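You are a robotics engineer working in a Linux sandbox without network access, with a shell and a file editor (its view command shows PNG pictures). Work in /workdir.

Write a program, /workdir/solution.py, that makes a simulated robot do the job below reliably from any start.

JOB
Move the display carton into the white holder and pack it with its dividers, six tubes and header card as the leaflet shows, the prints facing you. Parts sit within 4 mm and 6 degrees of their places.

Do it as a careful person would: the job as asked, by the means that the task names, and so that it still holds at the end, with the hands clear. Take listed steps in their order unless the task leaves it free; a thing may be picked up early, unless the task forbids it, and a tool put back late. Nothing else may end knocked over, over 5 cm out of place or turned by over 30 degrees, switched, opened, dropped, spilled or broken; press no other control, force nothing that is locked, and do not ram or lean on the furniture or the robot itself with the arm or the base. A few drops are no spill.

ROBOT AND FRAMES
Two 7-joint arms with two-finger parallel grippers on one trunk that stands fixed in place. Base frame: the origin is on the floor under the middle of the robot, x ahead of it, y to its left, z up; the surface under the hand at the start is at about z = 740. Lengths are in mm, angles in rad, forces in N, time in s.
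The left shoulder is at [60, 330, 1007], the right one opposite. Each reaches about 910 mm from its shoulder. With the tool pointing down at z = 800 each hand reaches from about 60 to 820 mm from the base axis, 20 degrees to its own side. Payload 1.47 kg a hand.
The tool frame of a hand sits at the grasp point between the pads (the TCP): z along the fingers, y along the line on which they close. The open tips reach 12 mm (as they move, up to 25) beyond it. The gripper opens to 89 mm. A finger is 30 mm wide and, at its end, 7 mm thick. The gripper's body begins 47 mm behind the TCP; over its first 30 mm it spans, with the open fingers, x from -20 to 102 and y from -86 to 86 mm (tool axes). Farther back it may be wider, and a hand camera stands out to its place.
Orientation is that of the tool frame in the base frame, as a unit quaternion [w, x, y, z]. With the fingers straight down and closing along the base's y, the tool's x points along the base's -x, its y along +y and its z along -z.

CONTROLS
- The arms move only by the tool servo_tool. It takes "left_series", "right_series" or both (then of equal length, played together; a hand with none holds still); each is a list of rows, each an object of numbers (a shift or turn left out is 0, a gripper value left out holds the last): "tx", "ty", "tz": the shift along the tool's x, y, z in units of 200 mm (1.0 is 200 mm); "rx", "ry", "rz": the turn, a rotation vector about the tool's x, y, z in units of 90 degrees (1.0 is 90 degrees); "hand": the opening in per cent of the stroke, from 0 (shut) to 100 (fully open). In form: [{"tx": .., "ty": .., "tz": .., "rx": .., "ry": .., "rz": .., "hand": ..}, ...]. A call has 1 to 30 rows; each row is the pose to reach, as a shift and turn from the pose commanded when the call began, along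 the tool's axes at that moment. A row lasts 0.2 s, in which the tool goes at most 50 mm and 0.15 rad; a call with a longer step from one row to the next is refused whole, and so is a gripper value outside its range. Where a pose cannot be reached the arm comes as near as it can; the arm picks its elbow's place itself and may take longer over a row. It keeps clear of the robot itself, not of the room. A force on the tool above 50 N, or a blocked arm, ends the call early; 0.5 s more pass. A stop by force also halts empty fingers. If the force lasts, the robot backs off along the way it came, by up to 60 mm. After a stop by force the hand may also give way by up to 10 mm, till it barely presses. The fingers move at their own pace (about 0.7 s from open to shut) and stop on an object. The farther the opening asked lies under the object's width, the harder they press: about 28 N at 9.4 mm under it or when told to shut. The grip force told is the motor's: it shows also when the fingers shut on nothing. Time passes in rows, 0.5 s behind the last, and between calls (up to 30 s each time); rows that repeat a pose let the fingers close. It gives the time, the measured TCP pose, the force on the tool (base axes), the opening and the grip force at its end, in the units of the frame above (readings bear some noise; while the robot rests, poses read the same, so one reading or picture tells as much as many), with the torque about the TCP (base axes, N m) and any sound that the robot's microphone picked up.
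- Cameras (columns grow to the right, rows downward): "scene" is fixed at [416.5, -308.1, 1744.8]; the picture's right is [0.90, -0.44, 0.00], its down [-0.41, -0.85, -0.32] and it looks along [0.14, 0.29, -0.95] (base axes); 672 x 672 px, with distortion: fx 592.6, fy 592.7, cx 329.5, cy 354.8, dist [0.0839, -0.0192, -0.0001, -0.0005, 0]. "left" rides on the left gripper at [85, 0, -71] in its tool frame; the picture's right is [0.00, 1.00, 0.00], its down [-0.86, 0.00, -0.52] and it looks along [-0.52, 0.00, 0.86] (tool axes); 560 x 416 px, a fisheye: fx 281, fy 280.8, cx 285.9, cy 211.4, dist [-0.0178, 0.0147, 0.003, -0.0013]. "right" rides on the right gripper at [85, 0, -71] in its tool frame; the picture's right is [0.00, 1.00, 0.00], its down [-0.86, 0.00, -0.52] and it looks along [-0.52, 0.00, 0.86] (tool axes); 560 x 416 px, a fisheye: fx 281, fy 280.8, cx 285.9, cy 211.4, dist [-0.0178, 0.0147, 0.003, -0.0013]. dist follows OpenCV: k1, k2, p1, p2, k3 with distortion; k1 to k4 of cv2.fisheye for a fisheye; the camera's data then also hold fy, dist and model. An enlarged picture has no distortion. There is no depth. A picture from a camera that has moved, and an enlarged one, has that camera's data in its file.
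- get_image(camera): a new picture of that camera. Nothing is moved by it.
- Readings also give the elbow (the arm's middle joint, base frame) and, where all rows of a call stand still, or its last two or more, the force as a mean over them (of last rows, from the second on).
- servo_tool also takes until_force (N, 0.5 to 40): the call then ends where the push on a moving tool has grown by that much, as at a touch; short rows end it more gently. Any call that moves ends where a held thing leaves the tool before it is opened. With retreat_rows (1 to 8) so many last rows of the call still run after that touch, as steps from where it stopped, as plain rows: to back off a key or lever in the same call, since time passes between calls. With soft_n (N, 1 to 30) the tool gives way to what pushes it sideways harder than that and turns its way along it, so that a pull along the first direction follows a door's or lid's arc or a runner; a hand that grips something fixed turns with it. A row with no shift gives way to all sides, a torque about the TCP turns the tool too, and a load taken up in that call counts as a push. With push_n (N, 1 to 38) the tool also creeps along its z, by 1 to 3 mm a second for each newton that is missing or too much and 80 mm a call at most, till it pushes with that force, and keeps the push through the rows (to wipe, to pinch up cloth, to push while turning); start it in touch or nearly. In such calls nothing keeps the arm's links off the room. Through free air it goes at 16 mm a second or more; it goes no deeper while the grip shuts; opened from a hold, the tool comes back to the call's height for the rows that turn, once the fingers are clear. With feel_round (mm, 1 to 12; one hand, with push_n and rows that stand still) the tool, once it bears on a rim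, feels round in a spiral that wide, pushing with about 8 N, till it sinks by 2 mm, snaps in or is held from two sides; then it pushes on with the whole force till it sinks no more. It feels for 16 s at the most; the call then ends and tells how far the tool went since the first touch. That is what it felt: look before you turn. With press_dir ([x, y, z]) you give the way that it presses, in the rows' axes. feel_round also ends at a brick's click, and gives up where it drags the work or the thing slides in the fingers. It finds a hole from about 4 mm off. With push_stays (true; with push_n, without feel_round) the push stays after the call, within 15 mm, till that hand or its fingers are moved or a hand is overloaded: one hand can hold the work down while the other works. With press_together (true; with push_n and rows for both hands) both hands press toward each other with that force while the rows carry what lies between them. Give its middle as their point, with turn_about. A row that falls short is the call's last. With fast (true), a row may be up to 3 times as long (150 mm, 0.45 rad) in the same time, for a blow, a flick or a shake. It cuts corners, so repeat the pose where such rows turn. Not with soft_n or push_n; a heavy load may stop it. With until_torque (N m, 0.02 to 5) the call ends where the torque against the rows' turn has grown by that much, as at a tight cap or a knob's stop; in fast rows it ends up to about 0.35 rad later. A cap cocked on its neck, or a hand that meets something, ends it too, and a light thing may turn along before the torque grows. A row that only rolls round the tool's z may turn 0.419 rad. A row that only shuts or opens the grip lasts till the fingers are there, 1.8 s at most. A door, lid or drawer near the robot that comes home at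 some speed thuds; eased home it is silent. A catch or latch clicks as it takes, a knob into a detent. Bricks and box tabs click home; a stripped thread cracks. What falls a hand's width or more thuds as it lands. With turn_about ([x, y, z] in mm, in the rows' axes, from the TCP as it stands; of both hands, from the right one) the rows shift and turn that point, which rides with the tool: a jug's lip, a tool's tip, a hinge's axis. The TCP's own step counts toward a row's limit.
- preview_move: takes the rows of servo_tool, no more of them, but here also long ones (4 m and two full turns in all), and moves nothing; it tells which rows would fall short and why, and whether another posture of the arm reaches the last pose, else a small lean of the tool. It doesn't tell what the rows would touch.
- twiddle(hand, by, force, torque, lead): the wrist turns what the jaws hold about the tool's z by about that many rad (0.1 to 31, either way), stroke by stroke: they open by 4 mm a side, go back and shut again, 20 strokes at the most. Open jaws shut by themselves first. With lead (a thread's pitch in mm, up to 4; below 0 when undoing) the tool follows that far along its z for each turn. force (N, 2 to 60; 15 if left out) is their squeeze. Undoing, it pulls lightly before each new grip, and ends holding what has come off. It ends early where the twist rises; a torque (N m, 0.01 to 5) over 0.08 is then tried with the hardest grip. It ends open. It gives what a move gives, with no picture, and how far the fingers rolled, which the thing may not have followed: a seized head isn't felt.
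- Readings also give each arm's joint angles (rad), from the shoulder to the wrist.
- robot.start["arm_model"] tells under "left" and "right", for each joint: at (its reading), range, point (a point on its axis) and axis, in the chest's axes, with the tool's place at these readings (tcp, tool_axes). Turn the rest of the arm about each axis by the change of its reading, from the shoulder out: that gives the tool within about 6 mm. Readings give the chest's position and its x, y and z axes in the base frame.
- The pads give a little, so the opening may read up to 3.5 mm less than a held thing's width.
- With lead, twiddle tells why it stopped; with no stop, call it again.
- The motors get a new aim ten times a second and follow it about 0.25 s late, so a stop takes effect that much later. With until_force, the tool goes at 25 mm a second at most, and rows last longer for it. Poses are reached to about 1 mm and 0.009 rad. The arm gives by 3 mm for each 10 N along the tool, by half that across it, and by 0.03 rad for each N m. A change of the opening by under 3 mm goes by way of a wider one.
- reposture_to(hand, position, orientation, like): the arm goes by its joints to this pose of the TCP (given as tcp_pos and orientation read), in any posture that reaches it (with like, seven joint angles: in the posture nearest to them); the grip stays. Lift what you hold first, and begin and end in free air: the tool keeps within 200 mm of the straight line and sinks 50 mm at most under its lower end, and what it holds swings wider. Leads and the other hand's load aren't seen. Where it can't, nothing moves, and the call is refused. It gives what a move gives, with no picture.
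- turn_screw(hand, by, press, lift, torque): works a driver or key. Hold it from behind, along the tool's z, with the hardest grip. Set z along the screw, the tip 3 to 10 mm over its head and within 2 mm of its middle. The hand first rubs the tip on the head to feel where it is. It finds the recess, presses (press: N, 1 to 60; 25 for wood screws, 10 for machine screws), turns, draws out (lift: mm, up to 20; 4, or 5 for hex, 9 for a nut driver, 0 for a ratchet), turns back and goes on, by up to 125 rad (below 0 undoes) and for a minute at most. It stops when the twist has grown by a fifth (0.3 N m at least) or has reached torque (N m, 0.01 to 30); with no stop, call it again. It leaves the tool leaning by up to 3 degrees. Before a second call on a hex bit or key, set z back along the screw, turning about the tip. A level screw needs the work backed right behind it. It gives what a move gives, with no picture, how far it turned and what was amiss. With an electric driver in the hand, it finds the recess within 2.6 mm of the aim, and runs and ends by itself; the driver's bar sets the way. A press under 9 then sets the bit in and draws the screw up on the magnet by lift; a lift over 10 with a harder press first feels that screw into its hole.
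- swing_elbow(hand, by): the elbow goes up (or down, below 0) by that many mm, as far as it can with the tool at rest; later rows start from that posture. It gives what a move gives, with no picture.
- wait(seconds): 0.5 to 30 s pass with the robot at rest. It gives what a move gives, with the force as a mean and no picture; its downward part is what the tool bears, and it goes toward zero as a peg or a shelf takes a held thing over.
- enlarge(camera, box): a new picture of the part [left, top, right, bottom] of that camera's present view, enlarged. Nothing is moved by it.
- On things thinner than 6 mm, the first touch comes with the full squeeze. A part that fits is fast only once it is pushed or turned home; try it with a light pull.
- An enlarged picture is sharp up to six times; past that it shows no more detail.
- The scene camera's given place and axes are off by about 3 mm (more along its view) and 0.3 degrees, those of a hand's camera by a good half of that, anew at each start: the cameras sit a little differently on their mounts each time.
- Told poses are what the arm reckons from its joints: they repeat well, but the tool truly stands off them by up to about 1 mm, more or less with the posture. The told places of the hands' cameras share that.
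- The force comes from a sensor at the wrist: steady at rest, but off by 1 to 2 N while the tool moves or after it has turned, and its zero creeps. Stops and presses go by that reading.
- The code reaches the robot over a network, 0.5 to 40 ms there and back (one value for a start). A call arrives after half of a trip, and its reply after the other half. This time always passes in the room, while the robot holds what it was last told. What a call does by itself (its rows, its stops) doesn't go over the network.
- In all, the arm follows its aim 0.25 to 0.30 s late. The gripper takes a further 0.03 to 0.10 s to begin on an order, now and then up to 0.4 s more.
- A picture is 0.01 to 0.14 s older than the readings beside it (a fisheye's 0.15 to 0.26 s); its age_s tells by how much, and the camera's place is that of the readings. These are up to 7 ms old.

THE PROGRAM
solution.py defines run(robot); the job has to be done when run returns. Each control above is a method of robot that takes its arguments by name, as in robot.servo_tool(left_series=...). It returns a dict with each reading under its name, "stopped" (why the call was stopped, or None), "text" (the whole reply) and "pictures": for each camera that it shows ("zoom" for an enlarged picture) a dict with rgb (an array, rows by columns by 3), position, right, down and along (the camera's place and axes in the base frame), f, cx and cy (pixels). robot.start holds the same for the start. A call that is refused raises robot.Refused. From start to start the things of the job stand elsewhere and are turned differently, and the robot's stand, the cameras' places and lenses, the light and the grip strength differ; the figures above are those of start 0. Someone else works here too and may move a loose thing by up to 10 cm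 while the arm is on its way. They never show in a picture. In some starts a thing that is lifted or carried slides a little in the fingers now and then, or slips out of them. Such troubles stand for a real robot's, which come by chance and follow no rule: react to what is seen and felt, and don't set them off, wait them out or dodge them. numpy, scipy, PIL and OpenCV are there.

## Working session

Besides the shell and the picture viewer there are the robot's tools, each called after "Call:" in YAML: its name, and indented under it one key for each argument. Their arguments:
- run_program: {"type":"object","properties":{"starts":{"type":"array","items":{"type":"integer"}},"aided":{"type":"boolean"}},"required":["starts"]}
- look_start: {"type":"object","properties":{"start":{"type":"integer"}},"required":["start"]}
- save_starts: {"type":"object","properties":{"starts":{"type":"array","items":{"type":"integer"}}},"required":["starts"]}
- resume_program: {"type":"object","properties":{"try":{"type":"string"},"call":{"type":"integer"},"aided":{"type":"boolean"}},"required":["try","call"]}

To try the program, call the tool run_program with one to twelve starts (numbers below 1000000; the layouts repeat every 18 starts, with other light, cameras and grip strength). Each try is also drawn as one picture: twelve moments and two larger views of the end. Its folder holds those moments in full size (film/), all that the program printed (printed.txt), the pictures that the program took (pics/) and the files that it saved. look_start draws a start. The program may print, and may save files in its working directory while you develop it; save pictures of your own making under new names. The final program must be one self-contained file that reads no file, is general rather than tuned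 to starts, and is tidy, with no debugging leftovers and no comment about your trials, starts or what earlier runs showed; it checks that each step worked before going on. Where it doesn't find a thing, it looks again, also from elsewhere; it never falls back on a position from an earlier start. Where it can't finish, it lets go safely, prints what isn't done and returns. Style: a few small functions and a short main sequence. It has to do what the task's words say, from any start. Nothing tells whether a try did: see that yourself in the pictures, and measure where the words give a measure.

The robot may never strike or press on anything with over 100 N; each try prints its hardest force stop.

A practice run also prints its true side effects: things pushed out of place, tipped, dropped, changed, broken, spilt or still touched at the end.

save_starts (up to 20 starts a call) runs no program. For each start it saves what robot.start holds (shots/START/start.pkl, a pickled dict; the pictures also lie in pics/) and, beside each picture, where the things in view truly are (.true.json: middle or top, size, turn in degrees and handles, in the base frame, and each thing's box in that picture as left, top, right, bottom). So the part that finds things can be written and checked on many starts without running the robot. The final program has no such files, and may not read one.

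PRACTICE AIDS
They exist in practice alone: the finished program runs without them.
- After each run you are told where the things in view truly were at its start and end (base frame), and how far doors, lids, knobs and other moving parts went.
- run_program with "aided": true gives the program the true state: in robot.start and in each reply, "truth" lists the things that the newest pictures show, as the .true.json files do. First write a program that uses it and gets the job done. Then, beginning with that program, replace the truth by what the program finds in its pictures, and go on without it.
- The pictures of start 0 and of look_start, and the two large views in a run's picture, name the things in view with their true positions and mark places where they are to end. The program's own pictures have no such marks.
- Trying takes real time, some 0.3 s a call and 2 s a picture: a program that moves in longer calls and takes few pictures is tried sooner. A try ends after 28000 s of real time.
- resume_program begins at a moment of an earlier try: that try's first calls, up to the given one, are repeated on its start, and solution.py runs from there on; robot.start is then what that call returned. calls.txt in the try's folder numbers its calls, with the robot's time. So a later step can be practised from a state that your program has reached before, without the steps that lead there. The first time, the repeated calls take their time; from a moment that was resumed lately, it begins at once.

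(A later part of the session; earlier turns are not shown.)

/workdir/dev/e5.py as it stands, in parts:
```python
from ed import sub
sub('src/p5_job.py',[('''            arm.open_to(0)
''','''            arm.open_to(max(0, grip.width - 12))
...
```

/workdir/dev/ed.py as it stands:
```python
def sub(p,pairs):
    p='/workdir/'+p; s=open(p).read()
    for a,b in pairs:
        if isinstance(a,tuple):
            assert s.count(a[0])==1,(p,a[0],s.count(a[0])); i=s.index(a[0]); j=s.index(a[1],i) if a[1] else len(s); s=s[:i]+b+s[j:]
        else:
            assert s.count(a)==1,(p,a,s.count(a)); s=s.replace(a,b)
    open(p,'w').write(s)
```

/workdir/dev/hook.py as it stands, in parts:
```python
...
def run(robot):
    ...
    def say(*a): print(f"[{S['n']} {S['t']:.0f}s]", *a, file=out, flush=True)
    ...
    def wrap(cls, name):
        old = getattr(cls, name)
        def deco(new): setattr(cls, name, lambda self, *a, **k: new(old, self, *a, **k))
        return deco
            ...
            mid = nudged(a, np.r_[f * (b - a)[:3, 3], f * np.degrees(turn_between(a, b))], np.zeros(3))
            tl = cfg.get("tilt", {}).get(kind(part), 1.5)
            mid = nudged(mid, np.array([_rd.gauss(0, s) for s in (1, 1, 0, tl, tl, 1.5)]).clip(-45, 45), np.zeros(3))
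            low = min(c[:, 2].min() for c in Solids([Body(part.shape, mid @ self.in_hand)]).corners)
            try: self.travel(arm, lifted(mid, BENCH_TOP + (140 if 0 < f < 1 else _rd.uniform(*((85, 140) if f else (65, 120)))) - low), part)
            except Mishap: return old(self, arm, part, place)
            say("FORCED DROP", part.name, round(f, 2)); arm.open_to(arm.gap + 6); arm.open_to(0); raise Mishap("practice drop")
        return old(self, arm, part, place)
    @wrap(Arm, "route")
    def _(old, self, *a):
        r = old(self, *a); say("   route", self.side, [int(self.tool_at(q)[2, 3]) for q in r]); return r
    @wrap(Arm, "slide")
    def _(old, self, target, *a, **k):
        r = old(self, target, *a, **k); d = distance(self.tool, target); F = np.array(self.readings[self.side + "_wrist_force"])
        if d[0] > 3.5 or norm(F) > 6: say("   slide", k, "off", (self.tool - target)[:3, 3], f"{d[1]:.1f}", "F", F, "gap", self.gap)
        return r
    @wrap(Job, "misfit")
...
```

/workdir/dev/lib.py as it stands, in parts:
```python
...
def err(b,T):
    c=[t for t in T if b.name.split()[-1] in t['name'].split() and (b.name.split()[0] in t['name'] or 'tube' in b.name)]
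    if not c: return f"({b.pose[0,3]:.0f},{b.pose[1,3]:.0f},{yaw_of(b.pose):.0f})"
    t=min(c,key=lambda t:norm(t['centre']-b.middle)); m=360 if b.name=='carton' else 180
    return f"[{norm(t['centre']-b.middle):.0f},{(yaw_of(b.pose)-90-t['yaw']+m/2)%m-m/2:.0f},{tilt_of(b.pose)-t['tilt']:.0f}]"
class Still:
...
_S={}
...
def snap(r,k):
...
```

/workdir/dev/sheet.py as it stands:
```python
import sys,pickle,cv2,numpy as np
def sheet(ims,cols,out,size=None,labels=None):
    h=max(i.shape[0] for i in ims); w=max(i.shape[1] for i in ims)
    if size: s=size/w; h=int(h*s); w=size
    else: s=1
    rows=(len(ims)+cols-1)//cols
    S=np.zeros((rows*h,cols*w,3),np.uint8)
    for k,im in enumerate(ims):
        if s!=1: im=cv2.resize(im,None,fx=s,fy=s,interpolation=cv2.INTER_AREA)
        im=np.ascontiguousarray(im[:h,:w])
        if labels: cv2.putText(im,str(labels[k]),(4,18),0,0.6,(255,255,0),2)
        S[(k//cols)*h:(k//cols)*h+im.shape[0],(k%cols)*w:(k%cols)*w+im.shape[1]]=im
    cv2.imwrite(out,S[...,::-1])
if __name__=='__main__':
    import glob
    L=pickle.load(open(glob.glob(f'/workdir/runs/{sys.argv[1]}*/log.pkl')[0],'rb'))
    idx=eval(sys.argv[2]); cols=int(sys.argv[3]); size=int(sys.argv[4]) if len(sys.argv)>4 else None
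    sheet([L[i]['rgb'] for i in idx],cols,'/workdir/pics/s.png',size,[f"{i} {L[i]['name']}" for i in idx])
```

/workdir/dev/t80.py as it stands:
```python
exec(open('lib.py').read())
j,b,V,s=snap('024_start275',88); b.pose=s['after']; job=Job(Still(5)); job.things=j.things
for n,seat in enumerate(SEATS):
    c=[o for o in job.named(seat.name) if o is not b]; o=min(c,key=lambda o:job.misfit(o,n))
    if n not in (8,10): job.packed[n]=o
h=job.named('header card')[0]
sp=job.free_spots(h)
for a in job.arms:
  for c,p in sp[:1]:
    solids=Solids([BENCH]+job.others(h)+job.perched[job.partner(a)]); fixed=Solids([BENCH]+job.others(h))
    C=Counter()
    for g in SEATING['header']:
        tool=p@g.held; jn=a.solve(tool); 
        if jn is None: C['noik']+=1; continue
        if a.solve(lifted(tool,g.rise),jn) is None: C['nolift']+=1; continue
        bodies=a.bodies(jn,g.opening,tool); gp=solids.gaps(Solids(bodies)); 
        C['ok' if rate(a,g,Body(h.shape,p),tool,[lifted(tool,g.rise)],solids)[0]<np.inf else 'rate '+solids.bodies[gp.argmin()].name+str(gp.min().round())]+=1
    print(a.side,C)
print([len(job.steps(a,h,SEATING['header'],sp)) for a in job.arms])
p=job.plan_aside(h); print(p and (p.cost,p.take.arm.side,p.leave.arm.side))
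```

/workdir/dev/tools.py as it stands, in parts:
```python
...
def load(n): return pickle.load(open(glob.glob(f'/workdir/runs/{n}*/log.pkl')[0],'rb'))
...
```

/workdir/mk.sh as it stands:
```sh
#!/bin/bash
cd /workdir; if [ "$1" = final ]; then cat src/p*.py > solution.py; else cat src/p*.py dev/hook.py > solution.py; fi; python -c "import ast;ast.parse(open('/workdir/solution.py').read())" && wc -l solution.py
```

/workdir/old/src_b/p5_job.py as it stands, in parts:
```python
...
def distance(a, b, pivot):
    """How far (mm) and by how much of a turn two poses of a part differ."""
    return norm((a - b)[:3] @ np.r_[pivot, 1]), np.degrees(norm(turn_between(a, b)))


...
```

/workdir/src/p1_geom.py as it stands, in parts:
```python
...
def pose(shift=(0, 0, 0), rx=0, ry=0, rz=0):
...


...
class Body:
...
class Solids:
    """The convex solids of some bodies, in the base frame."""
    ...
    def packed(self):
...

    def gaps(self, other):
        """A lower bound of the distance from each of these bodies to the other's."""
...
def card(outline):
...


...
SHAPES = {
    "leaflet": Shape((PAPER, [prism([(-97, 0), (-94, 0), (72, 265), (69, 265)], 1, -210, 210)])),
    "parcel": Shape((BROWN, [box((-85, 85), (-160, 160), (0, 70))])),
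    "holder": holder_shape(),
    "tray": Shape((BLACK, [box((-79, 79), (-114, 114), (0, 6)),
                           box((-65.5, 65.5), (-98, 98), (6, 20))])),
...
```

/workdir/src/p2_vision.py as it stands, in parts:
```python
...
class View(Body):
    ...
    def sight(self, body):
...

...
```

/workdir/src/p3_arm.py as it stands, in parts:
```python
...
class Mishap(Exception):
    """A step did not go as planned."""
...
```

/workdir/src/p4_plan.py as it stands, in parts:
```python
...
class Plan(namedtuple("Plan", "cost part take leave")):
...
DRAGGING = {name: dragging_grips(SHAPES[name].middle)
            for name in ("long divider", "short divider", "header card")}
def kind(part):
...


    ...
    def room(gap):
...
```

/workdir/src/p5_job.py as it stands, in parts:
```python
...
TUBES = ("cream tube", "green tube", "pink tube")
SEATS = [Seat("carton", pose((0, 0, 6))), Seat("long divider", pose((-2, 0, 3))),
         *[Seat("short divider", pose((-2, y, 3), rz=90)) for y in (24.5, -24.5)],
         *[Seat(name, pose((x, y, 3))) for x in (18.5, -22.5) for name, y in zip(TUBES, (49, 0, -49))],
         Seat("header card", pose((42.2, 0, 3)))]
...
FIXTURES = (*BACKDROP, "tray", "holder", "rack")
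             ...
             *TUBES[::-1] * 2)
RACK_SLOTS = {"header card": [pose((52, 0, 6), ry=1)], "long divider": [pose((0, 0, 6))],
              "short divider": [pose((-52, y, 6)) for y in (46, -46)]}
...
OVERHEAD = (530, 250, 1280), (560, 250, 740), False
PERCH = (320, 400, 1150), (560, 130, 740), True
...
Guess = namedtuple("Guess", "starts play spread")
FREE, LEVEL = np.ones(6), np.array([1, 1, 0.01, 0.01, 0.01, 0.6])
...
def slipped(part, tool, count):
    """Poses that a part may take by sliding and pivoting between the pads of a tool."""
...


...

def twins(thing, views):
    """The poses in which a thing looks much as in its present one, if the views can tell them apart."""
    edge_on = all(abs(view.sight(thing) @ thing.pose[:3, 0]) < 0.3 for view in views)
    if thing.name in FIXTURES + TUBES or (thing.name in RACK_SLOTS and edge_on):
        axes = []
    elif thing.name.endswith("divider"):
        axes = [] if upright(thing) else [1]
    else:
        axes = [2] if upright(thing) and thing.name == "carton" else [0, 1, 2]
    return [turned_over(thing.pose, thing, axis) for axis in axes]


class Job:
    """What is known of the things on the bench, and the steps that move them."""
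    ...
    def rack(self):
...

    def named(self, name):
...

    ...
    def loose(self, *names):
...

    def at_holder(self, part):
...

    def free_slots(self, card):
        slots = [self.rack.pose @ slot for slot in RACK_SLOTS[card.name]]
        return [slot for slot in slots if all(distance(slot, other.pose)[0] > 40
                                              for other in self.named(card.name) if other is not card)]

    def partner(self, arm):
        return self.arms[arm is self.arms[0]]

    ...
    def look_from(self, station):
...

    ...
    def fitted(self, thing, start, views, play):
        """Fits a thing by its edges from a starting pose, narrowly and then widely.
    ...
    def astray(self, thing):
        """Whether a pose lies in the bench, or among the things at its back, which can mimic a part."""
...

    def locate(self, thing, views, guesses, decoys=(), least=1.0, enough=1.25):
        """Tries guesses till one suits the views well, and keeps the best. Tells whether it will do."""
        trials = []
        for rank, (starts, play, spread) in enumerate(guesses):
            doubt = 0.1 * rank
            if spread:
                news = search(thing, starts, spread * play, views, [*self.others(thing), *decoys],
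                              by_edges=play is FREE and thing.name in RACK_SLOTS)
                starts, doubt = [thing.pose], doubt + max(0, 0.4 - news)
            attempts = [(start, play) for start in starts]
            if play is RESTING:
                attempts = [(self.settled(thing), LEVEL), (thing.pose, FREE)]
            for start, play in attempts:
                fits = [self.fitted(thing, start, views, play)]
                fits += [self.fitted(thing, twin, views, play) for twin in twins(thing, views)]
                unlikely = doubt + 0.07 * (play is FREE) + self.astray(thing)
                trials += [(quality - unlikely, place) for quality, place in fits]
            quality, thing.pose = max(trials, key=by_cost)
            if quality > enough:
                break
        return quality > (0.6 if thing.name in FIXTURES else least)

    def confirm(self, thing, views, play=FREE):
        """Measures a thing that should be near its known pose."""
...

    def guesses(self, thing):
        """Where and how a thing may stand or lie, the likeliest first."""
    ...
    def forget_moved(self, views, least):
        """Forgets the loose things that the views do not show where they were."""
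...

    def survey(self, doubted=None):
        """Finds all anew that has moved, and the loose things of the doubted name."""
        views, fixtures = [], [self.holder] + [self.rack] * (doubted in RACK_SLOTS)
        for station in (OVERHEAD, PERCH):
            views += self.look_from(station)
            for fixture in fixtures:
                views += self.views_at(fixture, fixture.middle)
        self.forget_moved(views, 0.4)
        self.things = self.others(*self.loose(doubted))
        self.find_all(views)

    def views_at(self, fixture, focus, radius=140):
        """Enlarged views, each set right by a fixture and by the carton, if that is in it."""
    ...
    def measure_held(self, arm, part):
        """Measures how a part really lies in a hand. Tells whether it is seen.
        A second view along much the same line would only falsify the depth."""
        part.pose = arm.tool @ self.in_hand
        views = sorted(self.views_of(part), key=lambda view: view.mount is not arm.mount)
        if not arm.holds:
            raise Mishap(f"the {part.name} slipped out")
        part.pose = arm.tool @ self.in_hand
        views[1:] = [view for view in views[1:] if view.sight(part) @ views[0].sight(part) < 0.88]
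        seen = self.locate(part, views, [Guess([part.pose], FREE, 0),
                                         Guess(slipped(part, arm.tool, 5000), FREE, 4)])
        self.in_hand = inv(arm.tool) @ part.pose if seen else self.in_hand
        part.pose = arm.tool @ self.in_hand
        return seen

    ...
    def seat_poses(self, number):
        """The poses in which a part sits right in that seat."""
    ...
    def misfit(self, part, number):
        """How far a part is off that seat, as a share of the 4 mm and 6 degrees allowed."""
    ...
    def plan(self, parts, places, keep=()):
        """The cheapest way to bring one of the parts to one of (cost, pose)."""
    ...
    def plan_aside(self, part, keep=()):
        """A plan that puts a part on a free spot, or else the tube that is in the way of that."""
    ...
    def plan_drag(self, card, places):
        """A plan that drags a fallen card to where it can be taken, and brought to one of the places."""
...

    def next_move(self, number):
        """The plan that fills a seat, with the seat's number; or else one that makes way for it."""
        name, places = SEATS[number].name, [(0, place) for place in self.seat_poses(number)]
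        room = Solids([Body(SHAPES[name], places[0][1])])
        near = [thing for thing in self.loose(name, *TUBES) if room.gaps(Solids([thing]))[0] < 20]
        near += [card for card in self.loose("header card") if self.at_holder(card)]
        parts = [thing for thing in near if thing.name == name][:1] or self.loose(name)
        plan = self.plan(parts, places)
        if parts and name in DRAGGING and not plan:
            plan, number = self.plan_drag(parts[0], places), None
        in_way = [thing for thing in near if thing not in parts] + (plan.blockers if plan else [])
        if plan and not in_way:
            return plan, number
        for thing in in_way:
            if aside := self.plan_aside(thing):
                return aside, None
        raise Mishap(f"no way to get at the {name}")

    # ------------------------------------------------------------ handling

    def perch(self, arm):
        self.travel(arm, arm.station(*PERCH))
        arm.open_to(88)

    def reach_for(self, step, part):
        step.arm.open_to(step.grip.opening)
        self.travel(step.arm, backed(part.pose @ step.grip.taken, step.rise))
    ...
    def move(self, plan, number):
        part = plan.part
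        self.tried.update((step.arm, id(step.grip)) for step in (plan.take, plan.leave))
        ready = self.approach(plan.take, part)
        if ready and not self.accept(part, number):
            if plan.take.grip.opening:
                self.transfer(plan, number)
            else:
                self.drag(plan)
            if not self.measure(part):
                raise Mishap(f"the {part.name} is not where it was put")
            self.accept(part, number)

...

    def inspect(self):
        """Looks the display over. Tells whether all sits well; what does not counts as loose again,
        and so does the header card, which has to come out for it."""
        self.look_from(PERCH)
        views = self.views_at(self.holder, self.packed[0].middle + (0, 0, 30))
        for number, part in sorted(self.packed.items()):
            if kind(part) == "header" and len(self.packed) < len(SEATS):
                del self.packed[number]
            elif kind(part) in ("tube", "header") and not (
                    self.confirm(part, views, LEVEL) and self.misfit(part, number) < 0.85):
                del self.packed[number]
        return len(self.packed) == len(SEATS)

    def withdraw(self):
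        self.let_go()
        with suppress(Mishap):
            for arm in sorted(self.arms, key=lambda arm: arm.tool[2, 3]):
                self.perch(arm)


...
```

```bash
cd /workdir/dev; export OMP_NUM_THREADS=1 OPENBLAS_NUM_THREADS=1
cat > t81.py <<'E'
exec(open('lib.py').read())
def packed_job(r,k):
    j,b,V,s=snap(r,k); job=Job(Still(0)); job.things=[t for t in j.things if t is not b]
    b.pose=s['after']; job.things.append(b)
    if not job.named('holder') or not job.named('carton'): return None,V,s
    for n,seat in enumerate(SEATS):
        if n and 0 not in job.packed: break
        c=job.named(seat.name)
        if c:
            o=min(c,key=lambda o:job.misfit(o,n))
            if job.misfit(o,n)<0.9: job.packed[n]=o
    return job,V,s
if __name__=='__main__':
  for r in sys.argv[1:]:
    for d in sorted(glob.glob(f'/workdir/runs/{r}*')):
        name=d.split('/')[-1]; S=pickle.load(open(d+'/snaps.pkl','rb')); _S[d]=S; last=-1
        for k,s in enumerate(S):
            if len(s['views'])>=8 and s['n']>last+10 and s['n']>100:
                last=s['n']; job,V,s=packed_job(name,k)
                if job and 2 in job.packed:
                    out=[]
                    t0=time.time()
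                    for n in (1,2,3):
                        if n in job.packed:
                            p=job.packed[n]; before=p.pose; Q=[]
                            def q(th,*a):
                                x=Job.fitted(job,th,*a); Q.append(round(float(x[0]),2)); return x
                            job.fitted=q
                            ok=job.confirm(p,[v for v in V[:8]],LEVEL); out.append(f"{n}:{'ok' if ok else 'NO'}{Q} mis {job.misfit(p,n):.2f} {err(p,s['truth'])}"); p.pose=before
                    print(name,k,len(job.packed),' | '.join(out),round(time.time()-t0),flush=True)
        del _S[d]
E
(python t81.py 024_start27 > /tmp/a.txt 2>&1 &  python t81.py 024_start28 023_start261 023_start259 > /tmp/b.txt 2>&1; wait; sleep 20); cat /tmp/a.txt /tmp/b.txt | cut -c1-230
```

```text
024_start272 57 7 1:ok[1.76] mis 0.14 [0,-1,0] | 2:ok[1.61] mis 0.11 [0,1,1] | 3:ok[1.62] mis 0.17 [1,1,0] 9
024_start272 70 10 1:ok[1.49] mis 0.12 [1,-0,0] | 2:ok[1.47] mis 0.53 [1,-0,1] | 3:ok[1.48] mis 0.18 [1,-0,0] 8
024_start272 79 10 1:ok[1.48] mis 0.12 [1,0,0] | 2:ok[1.5] mis 0.55 [2,0,1] | 3:ok[1.45] mis 0.17 [1,0,0] 8
024_start273 51 6 1:ok[1.74] mis 0.11 [1,-0,0] | 2:ok[1.65] mis 0.07 [1,-0,0] | 3:ok[1.64] mis 0.06 [1,0,0] 8
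024_start273 68 10 1:ok[1.48] mis 0.14 [1,-0,0] | 2:ok[1.4] mis 0.47 [1,-0,0] | 3:ok[1.49] mis 0.46 [1,-0,0] 8
024_start273 74 10 1:ok[1.44] mis 0.13 [1,-0,0] | 2:ok[1.46] mis 0.46 [1,-0,0] | 3:ok[1.48] mis 0.47 [1,-0,0] 8
024_start273 75 10 1:ok[1.46] mis 0.12 [1,-0,0] | 2:ok[1.39] mis 0.45 [1,-0,0] | 3:ok[1.5] mis 0.46 [1,0,0] 8
024_start273 76 10 1:ok[1.48] mis 0.14 [1,-0,0] | 2:ok[1.45] mis 0.47 [1,-0,0] | 3:ok[1.48] mis 0.47 [1,-0,0] 8
024_start275 54 5 1:ok[1.02, 1.07, 1.28] mis 0.28 [1,-0,0] | 2:ok[1.13, 1.18, 1.13] mis 0.36 [2,-0,-2] | 3:NO[0.89, 0.72, 0.84, 0.83] mis 0.32 [2,-0,-0] 41
024_start275 65 7 1:ok[1.74] mis 0.31 [1,-0,0] | 2:ok[1.51] mis 0.20 [1,0,-1] | 3:ok[1.51] mis 0.22 [1,-0,-0] 9
024_start275 75 9 1:ok[1.43] mis 0.31 [2,0,0] | 2:ok[1.38] mis 1.27 [3,0,0] | 3:ok[1.17, 1.28, 1.11, 1.12] mis 4.91 [19,2,-0] 24
024_start275 88 10 1:ok[1.36] mis 0.27 [2,-0,0] | 2:ok[1.27] mis 1.30 [3,0,0] | 3:ok[1.28] mis 2.82 [3,-0,1] 10
024_start275 89 10 1:ok[1.38] mis 0.28 [2,-0,0] | 2:ok[1.29] mis 0.50 [3,6,0] | 3:ok[1.28] mis 2.81 [3,-0,1] 9
024_start275 90 10 1:ok[1.37] mis 0.26 [2,-0,0] | 2:ok[1.27] mis 0.54 [3,6,0] | 3:ok[1.27] mis 2.81 [4,-0,1] 9
024_start275 91 10 1:ok[1.39] mis 0.28 [2,-0,0] | 2:ok[1.27] mis 1.31 [2,-0,0] | 3:ok[1.27] mis 2.83 [4,-0,1] 9
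024_start275 92 10 1:ok[1.37] mis 0.27 [2,-0,0] | 2:ok[1.26] mis 1.31 [2,-0,0] | 3:ok[1.27] mis 2.82 [4,-0,1] 9
024_start275 93 10 1:ok[1.38] mis 0.29 [2,-0,0] | 2:ok[1.25] mis 0.53 [3,6,0] | 3:ok[1.34] mis 2.82 [4,-0,1] 9
024_start275 94 10 1:ok[1.37] mis 0.26 [2,-0,0] | 2:ok[1.29] mis 1.30 [3,0,0] | 3:ok[1.29] mis 2.82 [4,-0,1] 9
024_start279 54 6 1:ok[1.77] mis 0.30 [0,-0,0] | 2:ok[1.64] mis 0.27 [1,-0,0] | 3:ok[1.45] mis 0.15 [0,-0,0] 8
024_start279 67 10 1:ok[1.43] mis 0.31 [1,-0,0] | 2:ok[1.42] mis 0.45 [3,-1,0] | 3:ok[1.37] mis 0.31 [2,-0,0] 8
024_start279 74 10 1:ok[1.44] mis 0.29 [1,-0,0] | 2:ok[1.42] mis 0.47 [3,-0,0] | 3:ok[1.39] mis 0.42 [2,-0,0] 8
024_start282 71 9 1:ok[1.36] mis 0.08 [1,-0,0] | 2:ok[1.42] mis 0.21 [1,0,1] | 3:ok[1.35] mis 0.15 [1,0,1] 9
024_start282 76 10 1:ok[1.45] mis 0.08 [1,-0,0] | 2:ok[1.45] mis 0.42 [1,0,1] | 3:ok[1.36] mis 0.30 [1,0,1] 8
024_start282 80 10 1:ok[1.41] mis 0.09 [1,-0,0] | 2:ok[1.45] mis 0.41 [1,0,1] | 3:ok[1.41] mis 0.28 [1,0,1] 8
024_start282 86 10 1:ok[1.41] mis 0.09 [1,-0,0] | 2:ok[1.45] mis 0.41 [1,0,1] | 3:ok[1.41] mis 0.28 [1,0,1] 8
024_start282 89 10 1:ok[1.42] mis 0.10 [1,-0,0] | 2:ok[1.42] mis 0.21 [1,0,1] | 3:ok[1.39] mis 0.27 [1,0,1] 8
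024_start282 95 10 1:ok[1.42] mis 0.10 [1,-0,0] | 2:ok[1.42] mis 0.21 [1,0,1] | 3:ok[1.39] mis 0.27 [1,0,1] 8
024_start282 98 10 1:ok[1.36] mis 0.09 [1,-0,0] | 2:ok[1.39] mis 0.42 [1,0,1] | 3:ok[1.32] mis 0.28 [1,0,1] 9
024_start282 104 10 1:ok[1.36] mis 0.09 [1,-0,0] | 2:ok[1.39] mis 0.42 [1,0,1] | 3:ok[1.32] mis 0.28 [1,0,1] 8
024_start282 107 10 1:ok[1.33] mis 0.10 [1,-0,0] | 2:ok[1.37] mis 0.20 [1,0,1] | 3:ok[1.35] mis 0.22 [0,0,1] 8
024_start283 56 5 1:ok[1.78] mis 0.15 [1,-0,0] | 2:ok[1.61] mis 0.15 [0,-0,1] | 3:ok[1.65] mis 0.13 [1,-0,0] 8
024_start283 70 8 1:ok[1.73] mis 0.15 [1,-0,0] | 2:ok[1.56] mis 0.15 [1,-0,1] | 3:ok[1.63] mis 0.13 [1,-0,0] 8
024_start283 81 10 1:ok[1.45] mis 0.14 [1,-0,0] | 2:ok[1.47] mis 0.52 [2,-0,1] | 3:ok[1.36] mis 0.18 [1,-0,0] 8
024_start283 86 10 1:ok[1.42] mis 0.15 [1,-0,0] | 2:ok[1.47] mis 0.51 [2,-0,1] | 3:ok[1.34] mis 0.16 [1,-0,0] 9
024_start286 67 10 1:ok[1.22, 1.16, 1.22] mis 0.26 [3,-0,0] | 2:ok[1.42] mis 0.76 [1,0,0] | 3:ok[1.37] mis 0.73 [1,1,0] 19
023_start261 58 8 1:ok[1.71] mis 0.19 [1,-0,0] | 2:ok[1.59] mis 0.13 [1,0,1] | 3:ok[1.64] mis 0.25 [0,-0,0] 9
023_start261 67 10 1:ok[1.45] mis 0.18 [1,-0,0] | 2:ok[1.49] mis 0.50 [1,-0,1] | 3:ok[1.4] mis 0.58 [1,-0,0] 9
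023_start261 75 10 1:ok[1.42] mis 0.20 [1,0,0] | 2:ok[1.41] mis 0.51 [1,-0,-0] | 3:ok[1.37] mis 0.57 [1,-0,0] 8
023_start261 89 10 1:ok[1.48] mis 0.22 [1,0,0] | 2:ok[1.36] mis 0.30 [1,-0,-0] | 3:ok[1.38] mis 0.29 [1,-0,0] 9
023_start261 90 10 1:ok[1.47] mis 0.19 [1,0,0] | 2:ok[1.41] mis 0.30 [1,-0,-0] | 3:ok[1.38] mis 0.27 [0,-0,0] 9
023_start261 91 10 1:ok[1.45] mis 0.18 [1,0,0] | 2:ok[1.43] mis 0.30 [1,-0,-0] | 3:ok[1.42] mis 0.26 [0,-0,0] 9
023_start261 92 10 1:ok[1.47] mis 0.19 [1,0,0] | 2:ok[1.37] mis 0.31 [1,-0,-0] | 3:ok[1.42] mis 0.28 [0,-0,0] 9
023_start261 96 10 1:ok[1.45] mis 0.20 [1,0,0] | 2:ok[1.43] mis 0.29 [0,-0,-0] | 3:ok[1.38] mis 0.62 [1,-0,0] 9
023_start261 97 10 1:ok[1.43] mis 0.19 [1,0,0] | 2:ok[1.35] mis 0.29 [1,-0,-0] | 3:ok[1.38] mis 0.31 [0,-0,0] 9
023_start261 103 10 1:ok[1.42] mis 0.19 [1,-0,0] | 2:ok[1.29] mis 0.29 [1,-0,-0] | 3:ok[1.44] mis 0.26 [1,-0,0] 9
023_start261 105 10 1:ok[1.5] mis 0.19 [1,0,0] | 2:ok[1.36] mis 0.31 [1,-0,-0] | 3:ok[1.43] mis 0.27 [1,-0,0] 9
023_start261 106 10 1:ok[1.45] mis 0.18 [1,0,0] | 2:ok[1.3] mis 0.29 [1,-0,-0] | 3:ok[1.36] mis 0.29 [0,-0,0] 9
023_start261 108 10 1:ok[1.45] mis 0.18 [1,0,0] | 2:ok[1.37] mis 0.30 [1,-0,-0] | 3:ok[1.36] mis 0.25 [1,-0,0] 9
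023_start261 109 10 1:ok[1.46] mis 0.20 [1,0,0] | 2:ok[1.39] mis 0.31 [1,-0,-0] | 3:ok[1.42] mis 0.27 [0,-0,0] 9
023_start261 110 10 1:ok[1.45] mis 0.19 [1,0,0] | 2:ok[1.41] mis 0.31 [1,-0,-0] | 3:ok[1.36] mis 0.27 [0,-0,0] 9
023_start261 111 10 1:ok[1.45] mis 0.21 [1,-0,0] | 2:ok[1.34] mis 0.30 [1,-0,-0] | 3:ok[1.37] mis 0.30 [0,-0,0] 9
023_start261 112 10 1:ok[1.5] mis 0.20 [1,0,0] | 2:ok[1.4] mis 0.30 [1,-0,-0] | 3:ok[1.38] mis 0.31 [0,-0,0] 9
```

```bash
cd /workdir/runs; grep -h -E "see#.*header" 02[234]*/dbg.txt | grep -E "moved [0-9]{1,2}\.[0-9]/1[67][0-9]|moved [0-9]{1,2}\.[0-9]/180" | cut -c1-250 | head -30; echo; grep -E "header|MISHAP|PLAN 10|DROP" 024_start282/dbg.txt | sed -n '4,60p' | cut -c1-210
```

```text
[401 731s]    see#69 header card ok [1.83, 1.87, 0.92, 0.86] [653.7 -14.3 827.3] y-179.8 t102.3 moved 12.9/167.4 ERR[ 0.4 -1.3  0.1] y0.2 t24.3
[461 839s]    see#71 header card ok [1.62, 1.64, 0.66, 0.84] [ 824.8 -129.   741.8] y2.0 t77.9 moved 1.5/179.9 ERR[1.7 1.1 0.5] y-0.0 t-0.1
[467 856s]    see#72 header card ok [1.6, 1.62, 0.84, 0.65] [ 660.  -133.8  778.3] y-178.3 t102.6 moved 1.3/179.7 ERR[2.9 1.6 0.7] y-0.3 t24.6
[483 887s]    see#73 header card ok [1.63, 1.64, 0.69, 0.81] [ 823.8 -130.3  741.1] y2.0 t77.9 moved 3.0/179.7 ERR[ 0.7 -0.2 -0.3] y0.0 t-0.1
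[499 918s]    see#75 header card ok [1.84, 1.9, 0.94, 0.85] [ 657.9 -144.5  807.9] y-176.6 t98.0 moved 8.4/174.0 ERR[ 1.  -0.8  0. ] y-0.6 t16.0
[526 968s]    see#77 header card ok [0.98, 1.73, 1.07, 0.91] [ 650.3 -161.7  997.9] y179.6 t174.2 moved 4.9/173.9 ERR[ 0.3 -0.1  0.4] y-0.4 t0.2
[420 781s]    see#70 header card ok [1.23, 1.73, 0.58, 0.65] [ 726.9 -199.7  753. ] y-89.9 t90.0 moved 36.2/177.1 ERR[-0.3  0.3 -0.1] y0.1 t0.0
[425 814s]    see#71 header card ok [1.78, 1.81, 0.68, 0.7] [726.8 -29.6 753. ] y90.1 t90.1 moved 0.2/180.0 ERR[-0.2  0.4 -0.2] y0.1 t0.1
[443 872s]    see#73 header card ok [1.61, 1.75, 0.66, 0.84] [ 736.2 -150.6  744.6] y-89.9 t90.0 moved 24.3/179.8 ERR[0.1 0.4 0.5] y0.1 t0.0
[393 747s]    see#69 header card ok [1.74, 1.78, 1.0, 0.8] [647.2 -61.6 818. ] y161.3 t117.2 moved 11.8/179.1 ERR[-0.3  0.2 -0.9] y0.3 t54.2
[440 826s]    see#73 header card ok [0.98, 1.6, 0.91, 0.89] [ 642.8   -2.1 1001.3] y-179.8 t177.9 moved 8.6/177.9 ERR[-5.  -5.   3.4] y-0.8 t-0.1
[627 1130s]    see#85 header card ok [0.91, 1.79, 0.93, 0.94] [ 650.  -152.9  996.9] y179.7 t174.9 moved 3.4/174.6 ERR[0.1 0.7 0.2] y-0.3 t-0.1

[90 204s] FORCED DROP green tube 0.96
[92 208s] MISHAP practice drop
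[326 615s] MISHAP it found no way there; nothing moved
[384 721s] MISHAP it found no way there; nothing moved
[420 787s] FORCED DROP pink tube 1
[422 789s] MISHAP practice drop
[463 867s] PLAN 10->10 L header card c67 w2 [755.6 121.3 740.8] y-0.0 t0.6  lean 30/30 cpu 5
[472 891s]    see#75 header card ok [1.78, 0.9, 1.18, 1.15] [752.7 120.  745.7] y-0.1 t1.0 moved 5.3/0.9 ERR[ 1.1  0.1 -0.3] y-0.1 t0.0
[482 906s] FORCED DROP header card 0.44
[484 909s] MISHAP practice drop
[509 933s]    low [('header card', 0.29, 110949)] GONE ['header card']
[509 933s]    see#76 header card ok [0.5, 0.35, 0.5, 0.46, 0.89, 0.53, 0.35, 0.4, 1.69, 0.85, 1.0, 0.98] [705.5  21.9 753.5] y-8.5 t68.2 moved 1050.1/68.2 ERR[ 0.5 -0.2  0.1] y-0.5 t0.2
[509 933s] PLAN 10->10 L+ header card c361 w2 [705.5  21.9 753.5] y-8.5 t68.2  lean 44/0 cpu 8
[516 972s]    see#77 header card ok [1.65, 0.8, 0.94, 0.9] [705.6  21.7 754. ] y-8.5 t68.3 moved 0.5/0.1 ERR[ 0.7 -0.3  0.5] y-0.5 t0.3
[526 987s]    see#78 header card ok [1.79, 0.89, 1.09, 1.11] [722.1  41.8 794.1] y10.3 t69.6 moved 2.9/1.7 ERR[ 2.6  0.2 -0.3] y1.3 t-0.4
[537 1011s]    see#79 header card ok [1.1, 1.29] [401.1  49.1 790.1] y-0.1 t33.1 moved 37.5/12.5 ERR[  1.3  -1.3 -35.7] y-0.1 t-12.9
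[539 1021s] MISHAP no way to pass the header card on
[566 1063s]    low [('header card', 0.26, 13840)] GONE ['header card']
[566 1063s]    see#80 header card FAIL [0.4, 0.28, 0.49, 0.46, 0.24, 0.27, 0.28, 0.22, 0.76, 0.91, 0.42, 0.61, 0.99, 1.03, 0.8, 0.67, 1.08, 1.12, 0.45, 0.94] [804.1 128.1 798.2] y105.7 t82.5 moved 1100.2/160.1 
[566 1063s]    see#81 header card FAIL [0.4, 0.28, 0.49, 0.46, 0.29, 0.37, 0.33, 0.38, 0.89, 0.91, 0.48, 0.49, 1.07, 1.03, 0.56, 0.52, 1.04, 1.04, 0.65, 0.53] [ 810.2 -832.1  950.9] y-90.5 t144.8 moved 1379.5/1
[566 1063s]    see#82 header card FAIL [0.4, 0.28, 0.49, 0.46, 0.18, 0.18, 0.15, 0.14, 1.07, 1.05, 1.06, 0.73, 0.65, 1.05, 1.06, 0.93, 0.44] [800.8 143.7 821.6] y94.1 t87.7 moved 1113.9/158.2 ERR[401.5 298.7  1
[572 1098s]    see#83 header card FAIL [0.37, 0.26, 0.47, 0.42, 0.17, 0.19, 0.2, 0.2, 1.17, 1.18, 0.63, 0.67, 1.03, 1.04, 0.71, 0.6, 1.03, 1.09, 0.56, 0.66] [788.7 143.9 830.2] y114.0 t78.9 moved 1115.8/161.7 E
[572 1098s]    see#84 header card FAIL [0.37, 0.26, 0.47, 0.42, 0.2, 0.21, 0.23, 0.23, 1.13, 1.17, 0.6, 0.61, 0.79, 0.75, 0.87, 0.85, 1.03, 1.09, 0.76, 0.51] [755.4 121.7 916. ] y-1.5 t179.0 moved 1067.7/179.0 
[572 1098s]    see#85 header card FAIL [0.37, 0.26, 0.47, 0.42, 0.17, 0.18, 0.2, 0.19, 1.16, 1.17, 0.62, 0.67, 0.31, 0.35, 0.36, 0.35, 1.06, 1.11, 0.72, 0.67] [755.4 121.7 916. ] y-1.5 t179.0 moved 1067.7/179.0
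[577 1132s]    see#86 header card FAIL [0.35, 0.25, 0.42, 0.39, 0.21, 0.23, 0.34, 0.35, 1.21, 1.27, 0.57, 0.63, 0.98, 1.05, 0.62, 0.66, 1.1, 1.06, 0.45, 1.01] [815.6 135.2 816.6] y59.5 t100.1 moved 1116.7/159.6
[577 1132s]    see#87 header card FAIL [0.35, 0.25, 0.42, 0.39, 0.22, 0.23, 0.34, 0.32, 1.18, 1.2, 0.52, 0.56, 1.0, 1.02, 0.57, 0.7, 1.12, 1.13, 0.69, 0.66] [755.6 123.1 916. ] y-1.4 t179.0 moved 1068.0/179.0 E
[577 1132s]    see#88 header card FAIL [0.35, 0.25, 0.42, 0.39, 0.21, 0.22, 0.33, 0.34, 1.2, 1.21, 0.63, 0.57, 1.21, 1.16, 0.64, 0.98, 1.09, 1.07, 0.57, 0.66] [755.6 123.1 916. ] y-1.4 t179.0 moved 1068.0/179.0
[577 1132s] MISHAP no way to get at the header card
[600 1183s]    see#89 header card FAIL [0.4, 0.29, 0.5, 0.45, 0.24, 0.39, 0.34, 0.27, 0.77, 0.82, 0.39, 0.51, 1.01, 1.17, 0.56, 0.58, 1.06, 1.06, 0.69, 0.61] [ 902.7 -812.8  854.8] y-170.6 t91.3 moved 1386.1/12
[600 1183s]    see#90 header card FAIL [0.4, 0.29, 0.5, 0.45, 0.17, 0.19, 0.17, 0.15, 1.14, 1.02, 1.08, 0.57, 0.79, 1.07, 1.03, 0.68, 0.58] [781.7 312.1 857. ] y-72.8 t98.3 moved 1115.7/160.8 ERR[385.5 298.1  3
[600 1183s]    see#91 header card FAIL [0.4, 0.29, 0.5, 0.45, 0.18, 0.2, 0.17, 0.16, 1.11, 1.12, 1.11, 0.64, 0.54, 1.02, 1.06, 0.6, 0.76] [755.3 120.8 916. ] y-1.7 t179.0 moved 1067.5/179.0 ERR[354.9 190.6  21.
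[606 1220s]    see#92 header card FAIL [0.37, 0.27, 0.46, 0.43, 0.21, 0.24, 0.23, 0.24, 1.18, 1.21, 0.61, 0.66, 0.95, 0.93, 0.69, 0.6, 1.06, 1.04, 0.7, 0.5] [755.3 120.8 916. ] y-1.6 t179.0 moved 1067.5/179.0 E
[606 1220s]    see#93 header card FAIL [0.37, 0.27, 0.46, 0.43, 0.21, 0.2, 0.21, 0.24, 1.16, 1.2, 0.55, 0.57, 0.8, 0.82, 0.71, 0.66, 1.13, 1.07, 1.01, 0.39] [755.3 120.8 916. ] y-1.6 t179.0 moved 1067.5/179.0 E
[606 1220s]    see#94 header card FAIL [0.37, 0.27, 0.46, 0.43, 0.2, 0.25, 0.42, 0.29, 1.15, 1.23, 0.6, 0.66, 0.63, 0.65, 0.41, 0.55, 1.03, 1.09, 0.64, 0.68] [755.3 120.8 916. ] y-1.6 t179.0 moved 1067.5/179.0 
[611 1254s]    see#95 header card FAIL [0.35, 0.25, 0.42, 0.4, 0.21, 0.27, 0.42, 0.41, 1.21, 1.2, 0.62, 0.56, 1.28, 1.31, 0.65, 0.72, 1.14, 1.1, 0.43, 1.0] [755.4 120.8 916. ] y-1.5 t179.0 moved 1067.6/179.0 ER
[611 1254s]    see#96 header card FAIL [0.35, 0.25, 0.42, 0.4, 0.19, 0.22, 0.36, 0.3, 1.21, 1.2, 0.62, 0.56, 1.03, 1.22, 1.05, 0.73, 1.01, 1.02, 0.61, 0.59] [755.4 120.8 916. ] y-1.5 t179.0 moved 1067.6/179.0 E
[611 1254s]    see#97 header card FAIL [0.35, 0.25, 0.42, 0.4, 0.22, 0.23, 0.34, 0.33, 1.18, 1.2, 0.52, 0.56, 0.94, 0.94, 0.63, 0.56, 1.1, 1.1, 0.58, 0.67] [755.4 120.8 916. ] y-1.5 t179.0 moved 1067.6/179.0 ER
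[611 1254s] MISHAP no way to get at the header card
[634 1303s]    see#98 header card FAIL [0.39, 0.29, 0.5, 0.47, 0.26, 0.29, 0.27, 0.39, 0.95, 1.02, 0.52, 0.52, 1.1, 1.06, 0.56, 0.49, 1.03, 1.08, 0.63, 0.73] [ 802.4 -799.6  945.4] y-53.6 t159.9 moved 1398.1/16
[634 1303s]    see#99 header card FAIL [0.39, 0.29, 0.5, 0.47, 0.19, 0.19, 0.16, 0.15, 1.13, 1.05, 1.07, 0.62, 0.71, 1.12, 1.15, 0.69, 0.65] [799.7 328.4 831.2] y-115.4 t79.2 moved 1123.5/162.3 ERR[388.9 315.8 
[634 1303s]    see#100 header card FAIL [0.39, 0.29, 0.5, 0.47, 0.16, 0.15, 0.12, 0.12, 1.19, 0.97, 1.01, 0.78, 0.6, 1.01, 1.11, 0.94, 0.52] [756.2 123.2 916. ] y-2.6 t179.0 moved 1068.4/179.0 ERR[355.8 193.   
[640 1339s]    see#101 header card FAIL [0.37, 0.26, 0.46, 0.42, 0.19, 0.2, 0.23, 0.23, 1.22, 1.22, 0.62, 0.66, 0.98, 0.98, 0.59, 0.59, 1.08, 1.07, 0.7, 0.56] [755.4 123.3 916. ] y-1.5 t179.0 moved 1067.9/179.0
[640 1339s]    see#102 header card FAIL [0.37, 0.26, 0.46, 0.42, 0.18, 0.19, 0.23, 0.23, 1.15, 1.22, 0.57, 0.59, 0.57, 0.55, 0.36, 0.44, 1.05, 1.07, 0.69, 0.57] [755.4 123.3 916. ] y-1.5 t179.0 moved 1067.9/179
[640 1339s]    see#103 header card FAIL [0.37, 0.26, 0.46, 0.42, 0.19, 0.2, 0.23, 0.23, 1.12, 1.28, 0.55, 0.62, 0.55, 0.55, 0.34, 0.49, 1.03, 1.1, 0.43, 0.98] [755.4 123.3 916. ] y-1.5 t179.0 moved 1067.9/179.0
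[645 1374s]    see#104 header card FAIL [0.35, 0.26, 0.43, 0.4, 0.18, 0.2, 0.3, 0.34, 1.2, 1.2, 0.62, 0.56, 1.04, 1.01, 0.61, 0.63, 1.07, 1.05, 0.67, 0.58] [820.2 124.5 816.9] y94.6 t88.9 moved 1121.4/171.7 ERR
[645 1374s]    see#105 header card FAIL [0.35, 0.26, 0.43, 0.4, 0.21, 0.23, 0.35, 0.32, 1.19, 1.21, 0.53, 0.56, 1.24, 1.34, 0.85, 0.78, 1.11, 1.12, 0.65, 0.65] [755.6 123.2 916. ] y-1.3 t179.0 moved 1068.0/179.
[645 1374s]    see#106 header card FAIL [0.35, 0.26, 0.43, 0.4, 0.22, 0.21, 0.31, 0.35, 1.2, 1.2, 0.61, 0.56, 1.18, 1.24, 0.76, 0.62, 1.09, 1.11, 0.67, 0.62] [755.6 123.2 916. ] y-1.3 t179.0 moved 1068.0/179.0 
[645 1374s] MISHAP no way to get at the header card
[668 1424s]    see#107 header card FAIL [0.4, 0.29, 0.49, 0.45, 0.29, 0.34, 0.32, 0.34, 0.79, 0.8, 0.32, 0.45, 1.25, 1.24, 0.59, 0.54, 1.14, 1.17, 0.61, 1.15] [ 752.9 -868.3  843.5] y-176.3 t83.7 moved 1409.8/1
[668 1424s]    see#108 header card ok [0.4, 0.29, 0.49, 0.45, 0.18, 0.21, 0.16, 0.15, 1.16, 1.56, 1.09, 1.15, 0.71, 0.6] [400.   13.  808.6] y-157.6 t90.5 moved 829.3/90.5 ERR[ 0.8 -2.  -2.1] y-68.6 t0.5
[668 1424s] PLAN 10->10 R header card c46 w2 [400.   13.  808.6] y-157.6 t90.5  lean 60/30 cpu 2
[676 1463s]    see#109 header card ok [1.6] [400.1  11.4 808.7] y-11.2 t89.9 moved 1.8/0.6 ERR[ 0.6 -3.6 -1.2] y77.8 t-0.1
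[692 1480s]    see#110 header card ok [1.75, 1.04, 1.12, 1.1] [ 651.1 -150.3  821.7] y0.5 t0.1 moved 3.4/0.2 ERR[ 1.1 -0.2 -0.3] y0.5 t0.1
[699 1494s]    see#111 header card ok [1.48, 1.1, 1.3, 1.22] [ 650.4 -151.   748.3] y-0.1 t0.3 moved 1.2/0.3 ERR[ 1.2 -1.4 -0.7] y-0.1 t-0.7
[708 1504s]    see#118 header card ok [1.49, 0.93, 1.36, 1.32] [ 650.3 -150.   748.6] y0.1 t0.4 moved 1.0/0.3 ERR[ 0.8 -0.4 -0.5] y0.1 t-0.6
```

```bash
cd /workdir/dev; export OMP_NUM_THREADS=1 OPENBLAS_NUM_THREADS=1
cat > /tmp/e.py <<'E'
import sys; sys.path.insert(0,'/workdir/dev')
from ed import sub
sub('src/p5_job.py',[
('RACK_SLOTS = {"header card": [pose((52, 0, 6), ry=1)], "long divider": [pose((0, 0, 6))],',
 'RACK_SLOTS = {"header card": [pose((52, 0, 6), ry=1), pose((0, 0, 6))],\n              "long divider": [pose((0, 0, 6))],'),
(('def twins(thing, views):','    elif thing.name.endswith("divider"):'),
'''def edge_on(thing, views):
    """Whether the thing is a card that shows its face in none of the views."""
    return thing.name in RACK_SLOTS and all(abs(view.sight(thing) @ thing.pose[:3, 0]) < 0.3
                                            for view in views)


def twins(thing, views):
    """The poses in which a thing looks much as in its present one, if the views can tell them apart."""
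    if thing.name in FIXTURES + TUBES or edge_on(thing, views):
        axes = []
'''),
(('        slots = [self.rack.pose @ slot for slot in RACK_SLOTS[card.name]]','    def partner'),
'''        cards = [other for other in self.loose(*RACK_SLOTS) if other is not card]
        slots = [self.rack.pose @ slot for slot in RACK_SLOTS[card.name]]
        return [slot for slot in slots if all(distance(slot, other.pose)[0] > 40 for other in cards)]

'''),
('''                starts, doubt = [thing.pose], doubt + max(0, 0.4 - news)
''','''                starts, doubt = [thing.pose], doubt + max(0, 0.4 - news) * (thing.name not in FIXTURES)
'''),
('''                fits = [self.fitted(thing, start, views, play)]
                fits += [self.fitted(thing, twin, views, play) for twin in twins(thing, views)]
                unlikely = doubt + 0.07 * (play is FREE) + self.astray(thing)
                trials += [(quality - unlikely, place) for quality, place in fits]
''','''                quality, place = self.fitted(thing, start, views, play)
                unlikely = doubt + 0.07 * (play is FREE) + self.astray(thing)
                trials.append((quality - unlikely, place))
                for twin in twins(thing, views):
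                    quality, place = self.fitted(thing, twin, views, play)
                    trials.append((quality - unlikely - 0.08 * (kind(thing) == "header"), place))
'''),
('quality > (0.6 if thing.name in FIXTURES else least)','quality > (0.7 if thing.name in FIXTURES else least)'),
('''        seen = self.locate(part, views, [Guess([part.pose], FREE, 0),
                                         Guess(slipped(part, arm.tool, 5000), FREE, 4)])
''','''        guesses = [Guess([part.pose], FREE, 0), Guess(slipped(part, arm.tool, 5000), FREE, 4)]
        seen = self.locate(part, views, guesses[:1] if edge_on(part, views) else guesses)
'''),
(('    def survey(self, doubted=None):','        self.forget_moved(views, 0.4)'),
'''    def views_round(self, fixtures):
        views = []
        for station in (OVERHEAD, PERCH):
            views += self.look_from(station)
            for fixture in fixtures:
                views += self.views_at(fixture, fixture.middle)
        return views

    def survey(self, doubted=None):
        """Finds all anew that has moved, and the loose things of the doubted name."""
        views = self.views_round([self.holder] + [self.rack] * (doubted in RACK_SLOTS))
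'''),
('''        near = [thing for thing in self.loose(name, *TUBES) if room.gaps(Solids([thing]))[0] < 20]
        near += [card for card in self.loose("header card") if self.at_holder(card)]
''','''        tubes = [tube for tube in self.things if tube.name in TUBES and name.endswith("divider")]
        near = [thing for thing in self.loose(name, *TUBES) + tubes if room.gaps(Solids([thing]))[0] < 20]
        near += [card for card in self.named("header card") if self.at_holder(card)]
'''),
('''        part = plan.part
        self.tried.update(''','''        part = plan.part
        self.packed = {seat: other for seat, other in self.packed.items() if other is not part}
        self.tried.update('''),
(('    def inspect(self):','    def withdraw'),
'''    def inspect(self):
        """Looks the display over. Tells whether all sits well; what does not counts as loose again."""
        views = self.views_round([self.holder])
        for number, part in sorted(self.packed.items())[2:]:
            before = part.pose
            seen = self.confirm(part, views, LEVEL)
            part.pose = part.pose if seen else before
            if self.misfit(part, number) > 0.9 or not (seen or kind(part) == "short"):
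                del self.packed[number]
        return len(self.packed) == len(SEATS)

'''),
])
E
python /tmp/e.py; python t80.py | tail -2
```

```text
[756, 0]
(np.float64(23.727401723292246), 'left', 'left')
```

```bash
cd /workdir/dev; export OMP_NUM_THREADS=1 OPENBLAS_NUM_THREADS=1
cat > /tmp/e.py <<'E'
import sys; sys.path.insert(0,'/workdir/dev')
from ed import sub
sub('src/p5_job.py',[
(('    def next_move(self, number):','    # ------------------------------------------------------------ handling'),
'''    def crowd(self, number):
        """The things in and round a seat that keep it from being filled."""
        name = SEATS[number].name
        room = Solids([Body(SHAPES[name], self.seat_poses(number)[0])])
        tubes = [tube for tube in self.packed.values() if tube.name in TUBES and name.endswith("divider")]
        return ([card for card in self.named("header card") if self.at_holder(card)]
                + [thing for thing in self.loose(name, *TUBES) + tubes if room.gaps(Solids([thing]))[0] < 20])

    def next_move(self, number):
        """The plan that fills a seat, with the seat's number; or else one that makes way for it."""
        name, near = SEATS[number].name, self.crowd(number)
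        parts = [thing for thing in near if thing.name == name][:1] or self.loose(name)
        in_way = [thing for thing in near if thing not in parts]
        if parts and not in_way:
            places = [(0, place) for place in self.seat_poses(number)]
            plan = self.plan(parts, places)
            if name in DRAGGING and not plan:
                plan, number = self.plan_drag(parts[0], places), None
            if plan and not plan.blockers:
                return plan, number
            in_way = plan.blockers if plan else []
        for thing in in_way:
            if aside := self.plan_aside(thing):
                return aside, None
        raise Mishap(f"no way to get at the {name}")

'''),
])
sub('dev/hook.py',[
('''    @wrap(Arm, "route")''','''    sab = cfg.get("sabotage", {}).get(_os.getcwd().split("start")[-1]); sabotaged = []
    if sab:
        @wrap(Job, "seat_poses")
        def _(old, self, number):
            r = old(self, number)
            if number != sab[0] or sabotaged: return r
            return [pose((sab[1], sab[2], 0)) @ p @ pose(rz=sab[3]) for p in r]
        @wrap(Job, "inspect")
        def _(old, self):
            sabotaged.append(1); say("INSPECT"); return old(self)
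    @wrap(Arm, "route")'''),
])
E
python /tmp/e.py; echo '{"sabotage":{"293":[2,0,0,9],"297":[8,0,5.5,0],"302":[3,0,0,-9],"308":[5,0,-5.5,0]}}' > cfg.json; cd ..; cat mk.sh; ./mk.sh; python -c "import solution"
```

```text
#!/bin/bash
cd /workdir; if [ "$1" = final ]; then cat src/p*.py > solution.py; else cat src/p*.py dev/hook.py > solution.py; fi; python -c "import ast;ast.parse(open('/workdir/solution.py').read())" && wc -l solution.py
1795 solution.py
```

```bash
cd /workdir/dev; echo '{"sabotage":{"293":[2,0,0,9],"297":[9,0,-5.5,0],"302":[3,0,0,-9],"308":[4,0,5.5,0]}}' > cfg.json; cat sum.sh
```

```text
#!/bin/bash
# summary of runs: sum.sh 012 [pattern]
for d in /workdir/runs/$1*; do echo "== $(basename $d)"; grep -E "${2:-MISHAP|FAIL|FORCED|GONE|END|PUT AWAY|REFUSED|Error|\+ }" $d/dbg.txt | sed 's/the commanded pose is now the measured one//; s/  */ /g' | cut -c1-${W:-150} | head -n ${N:-40}; done
```

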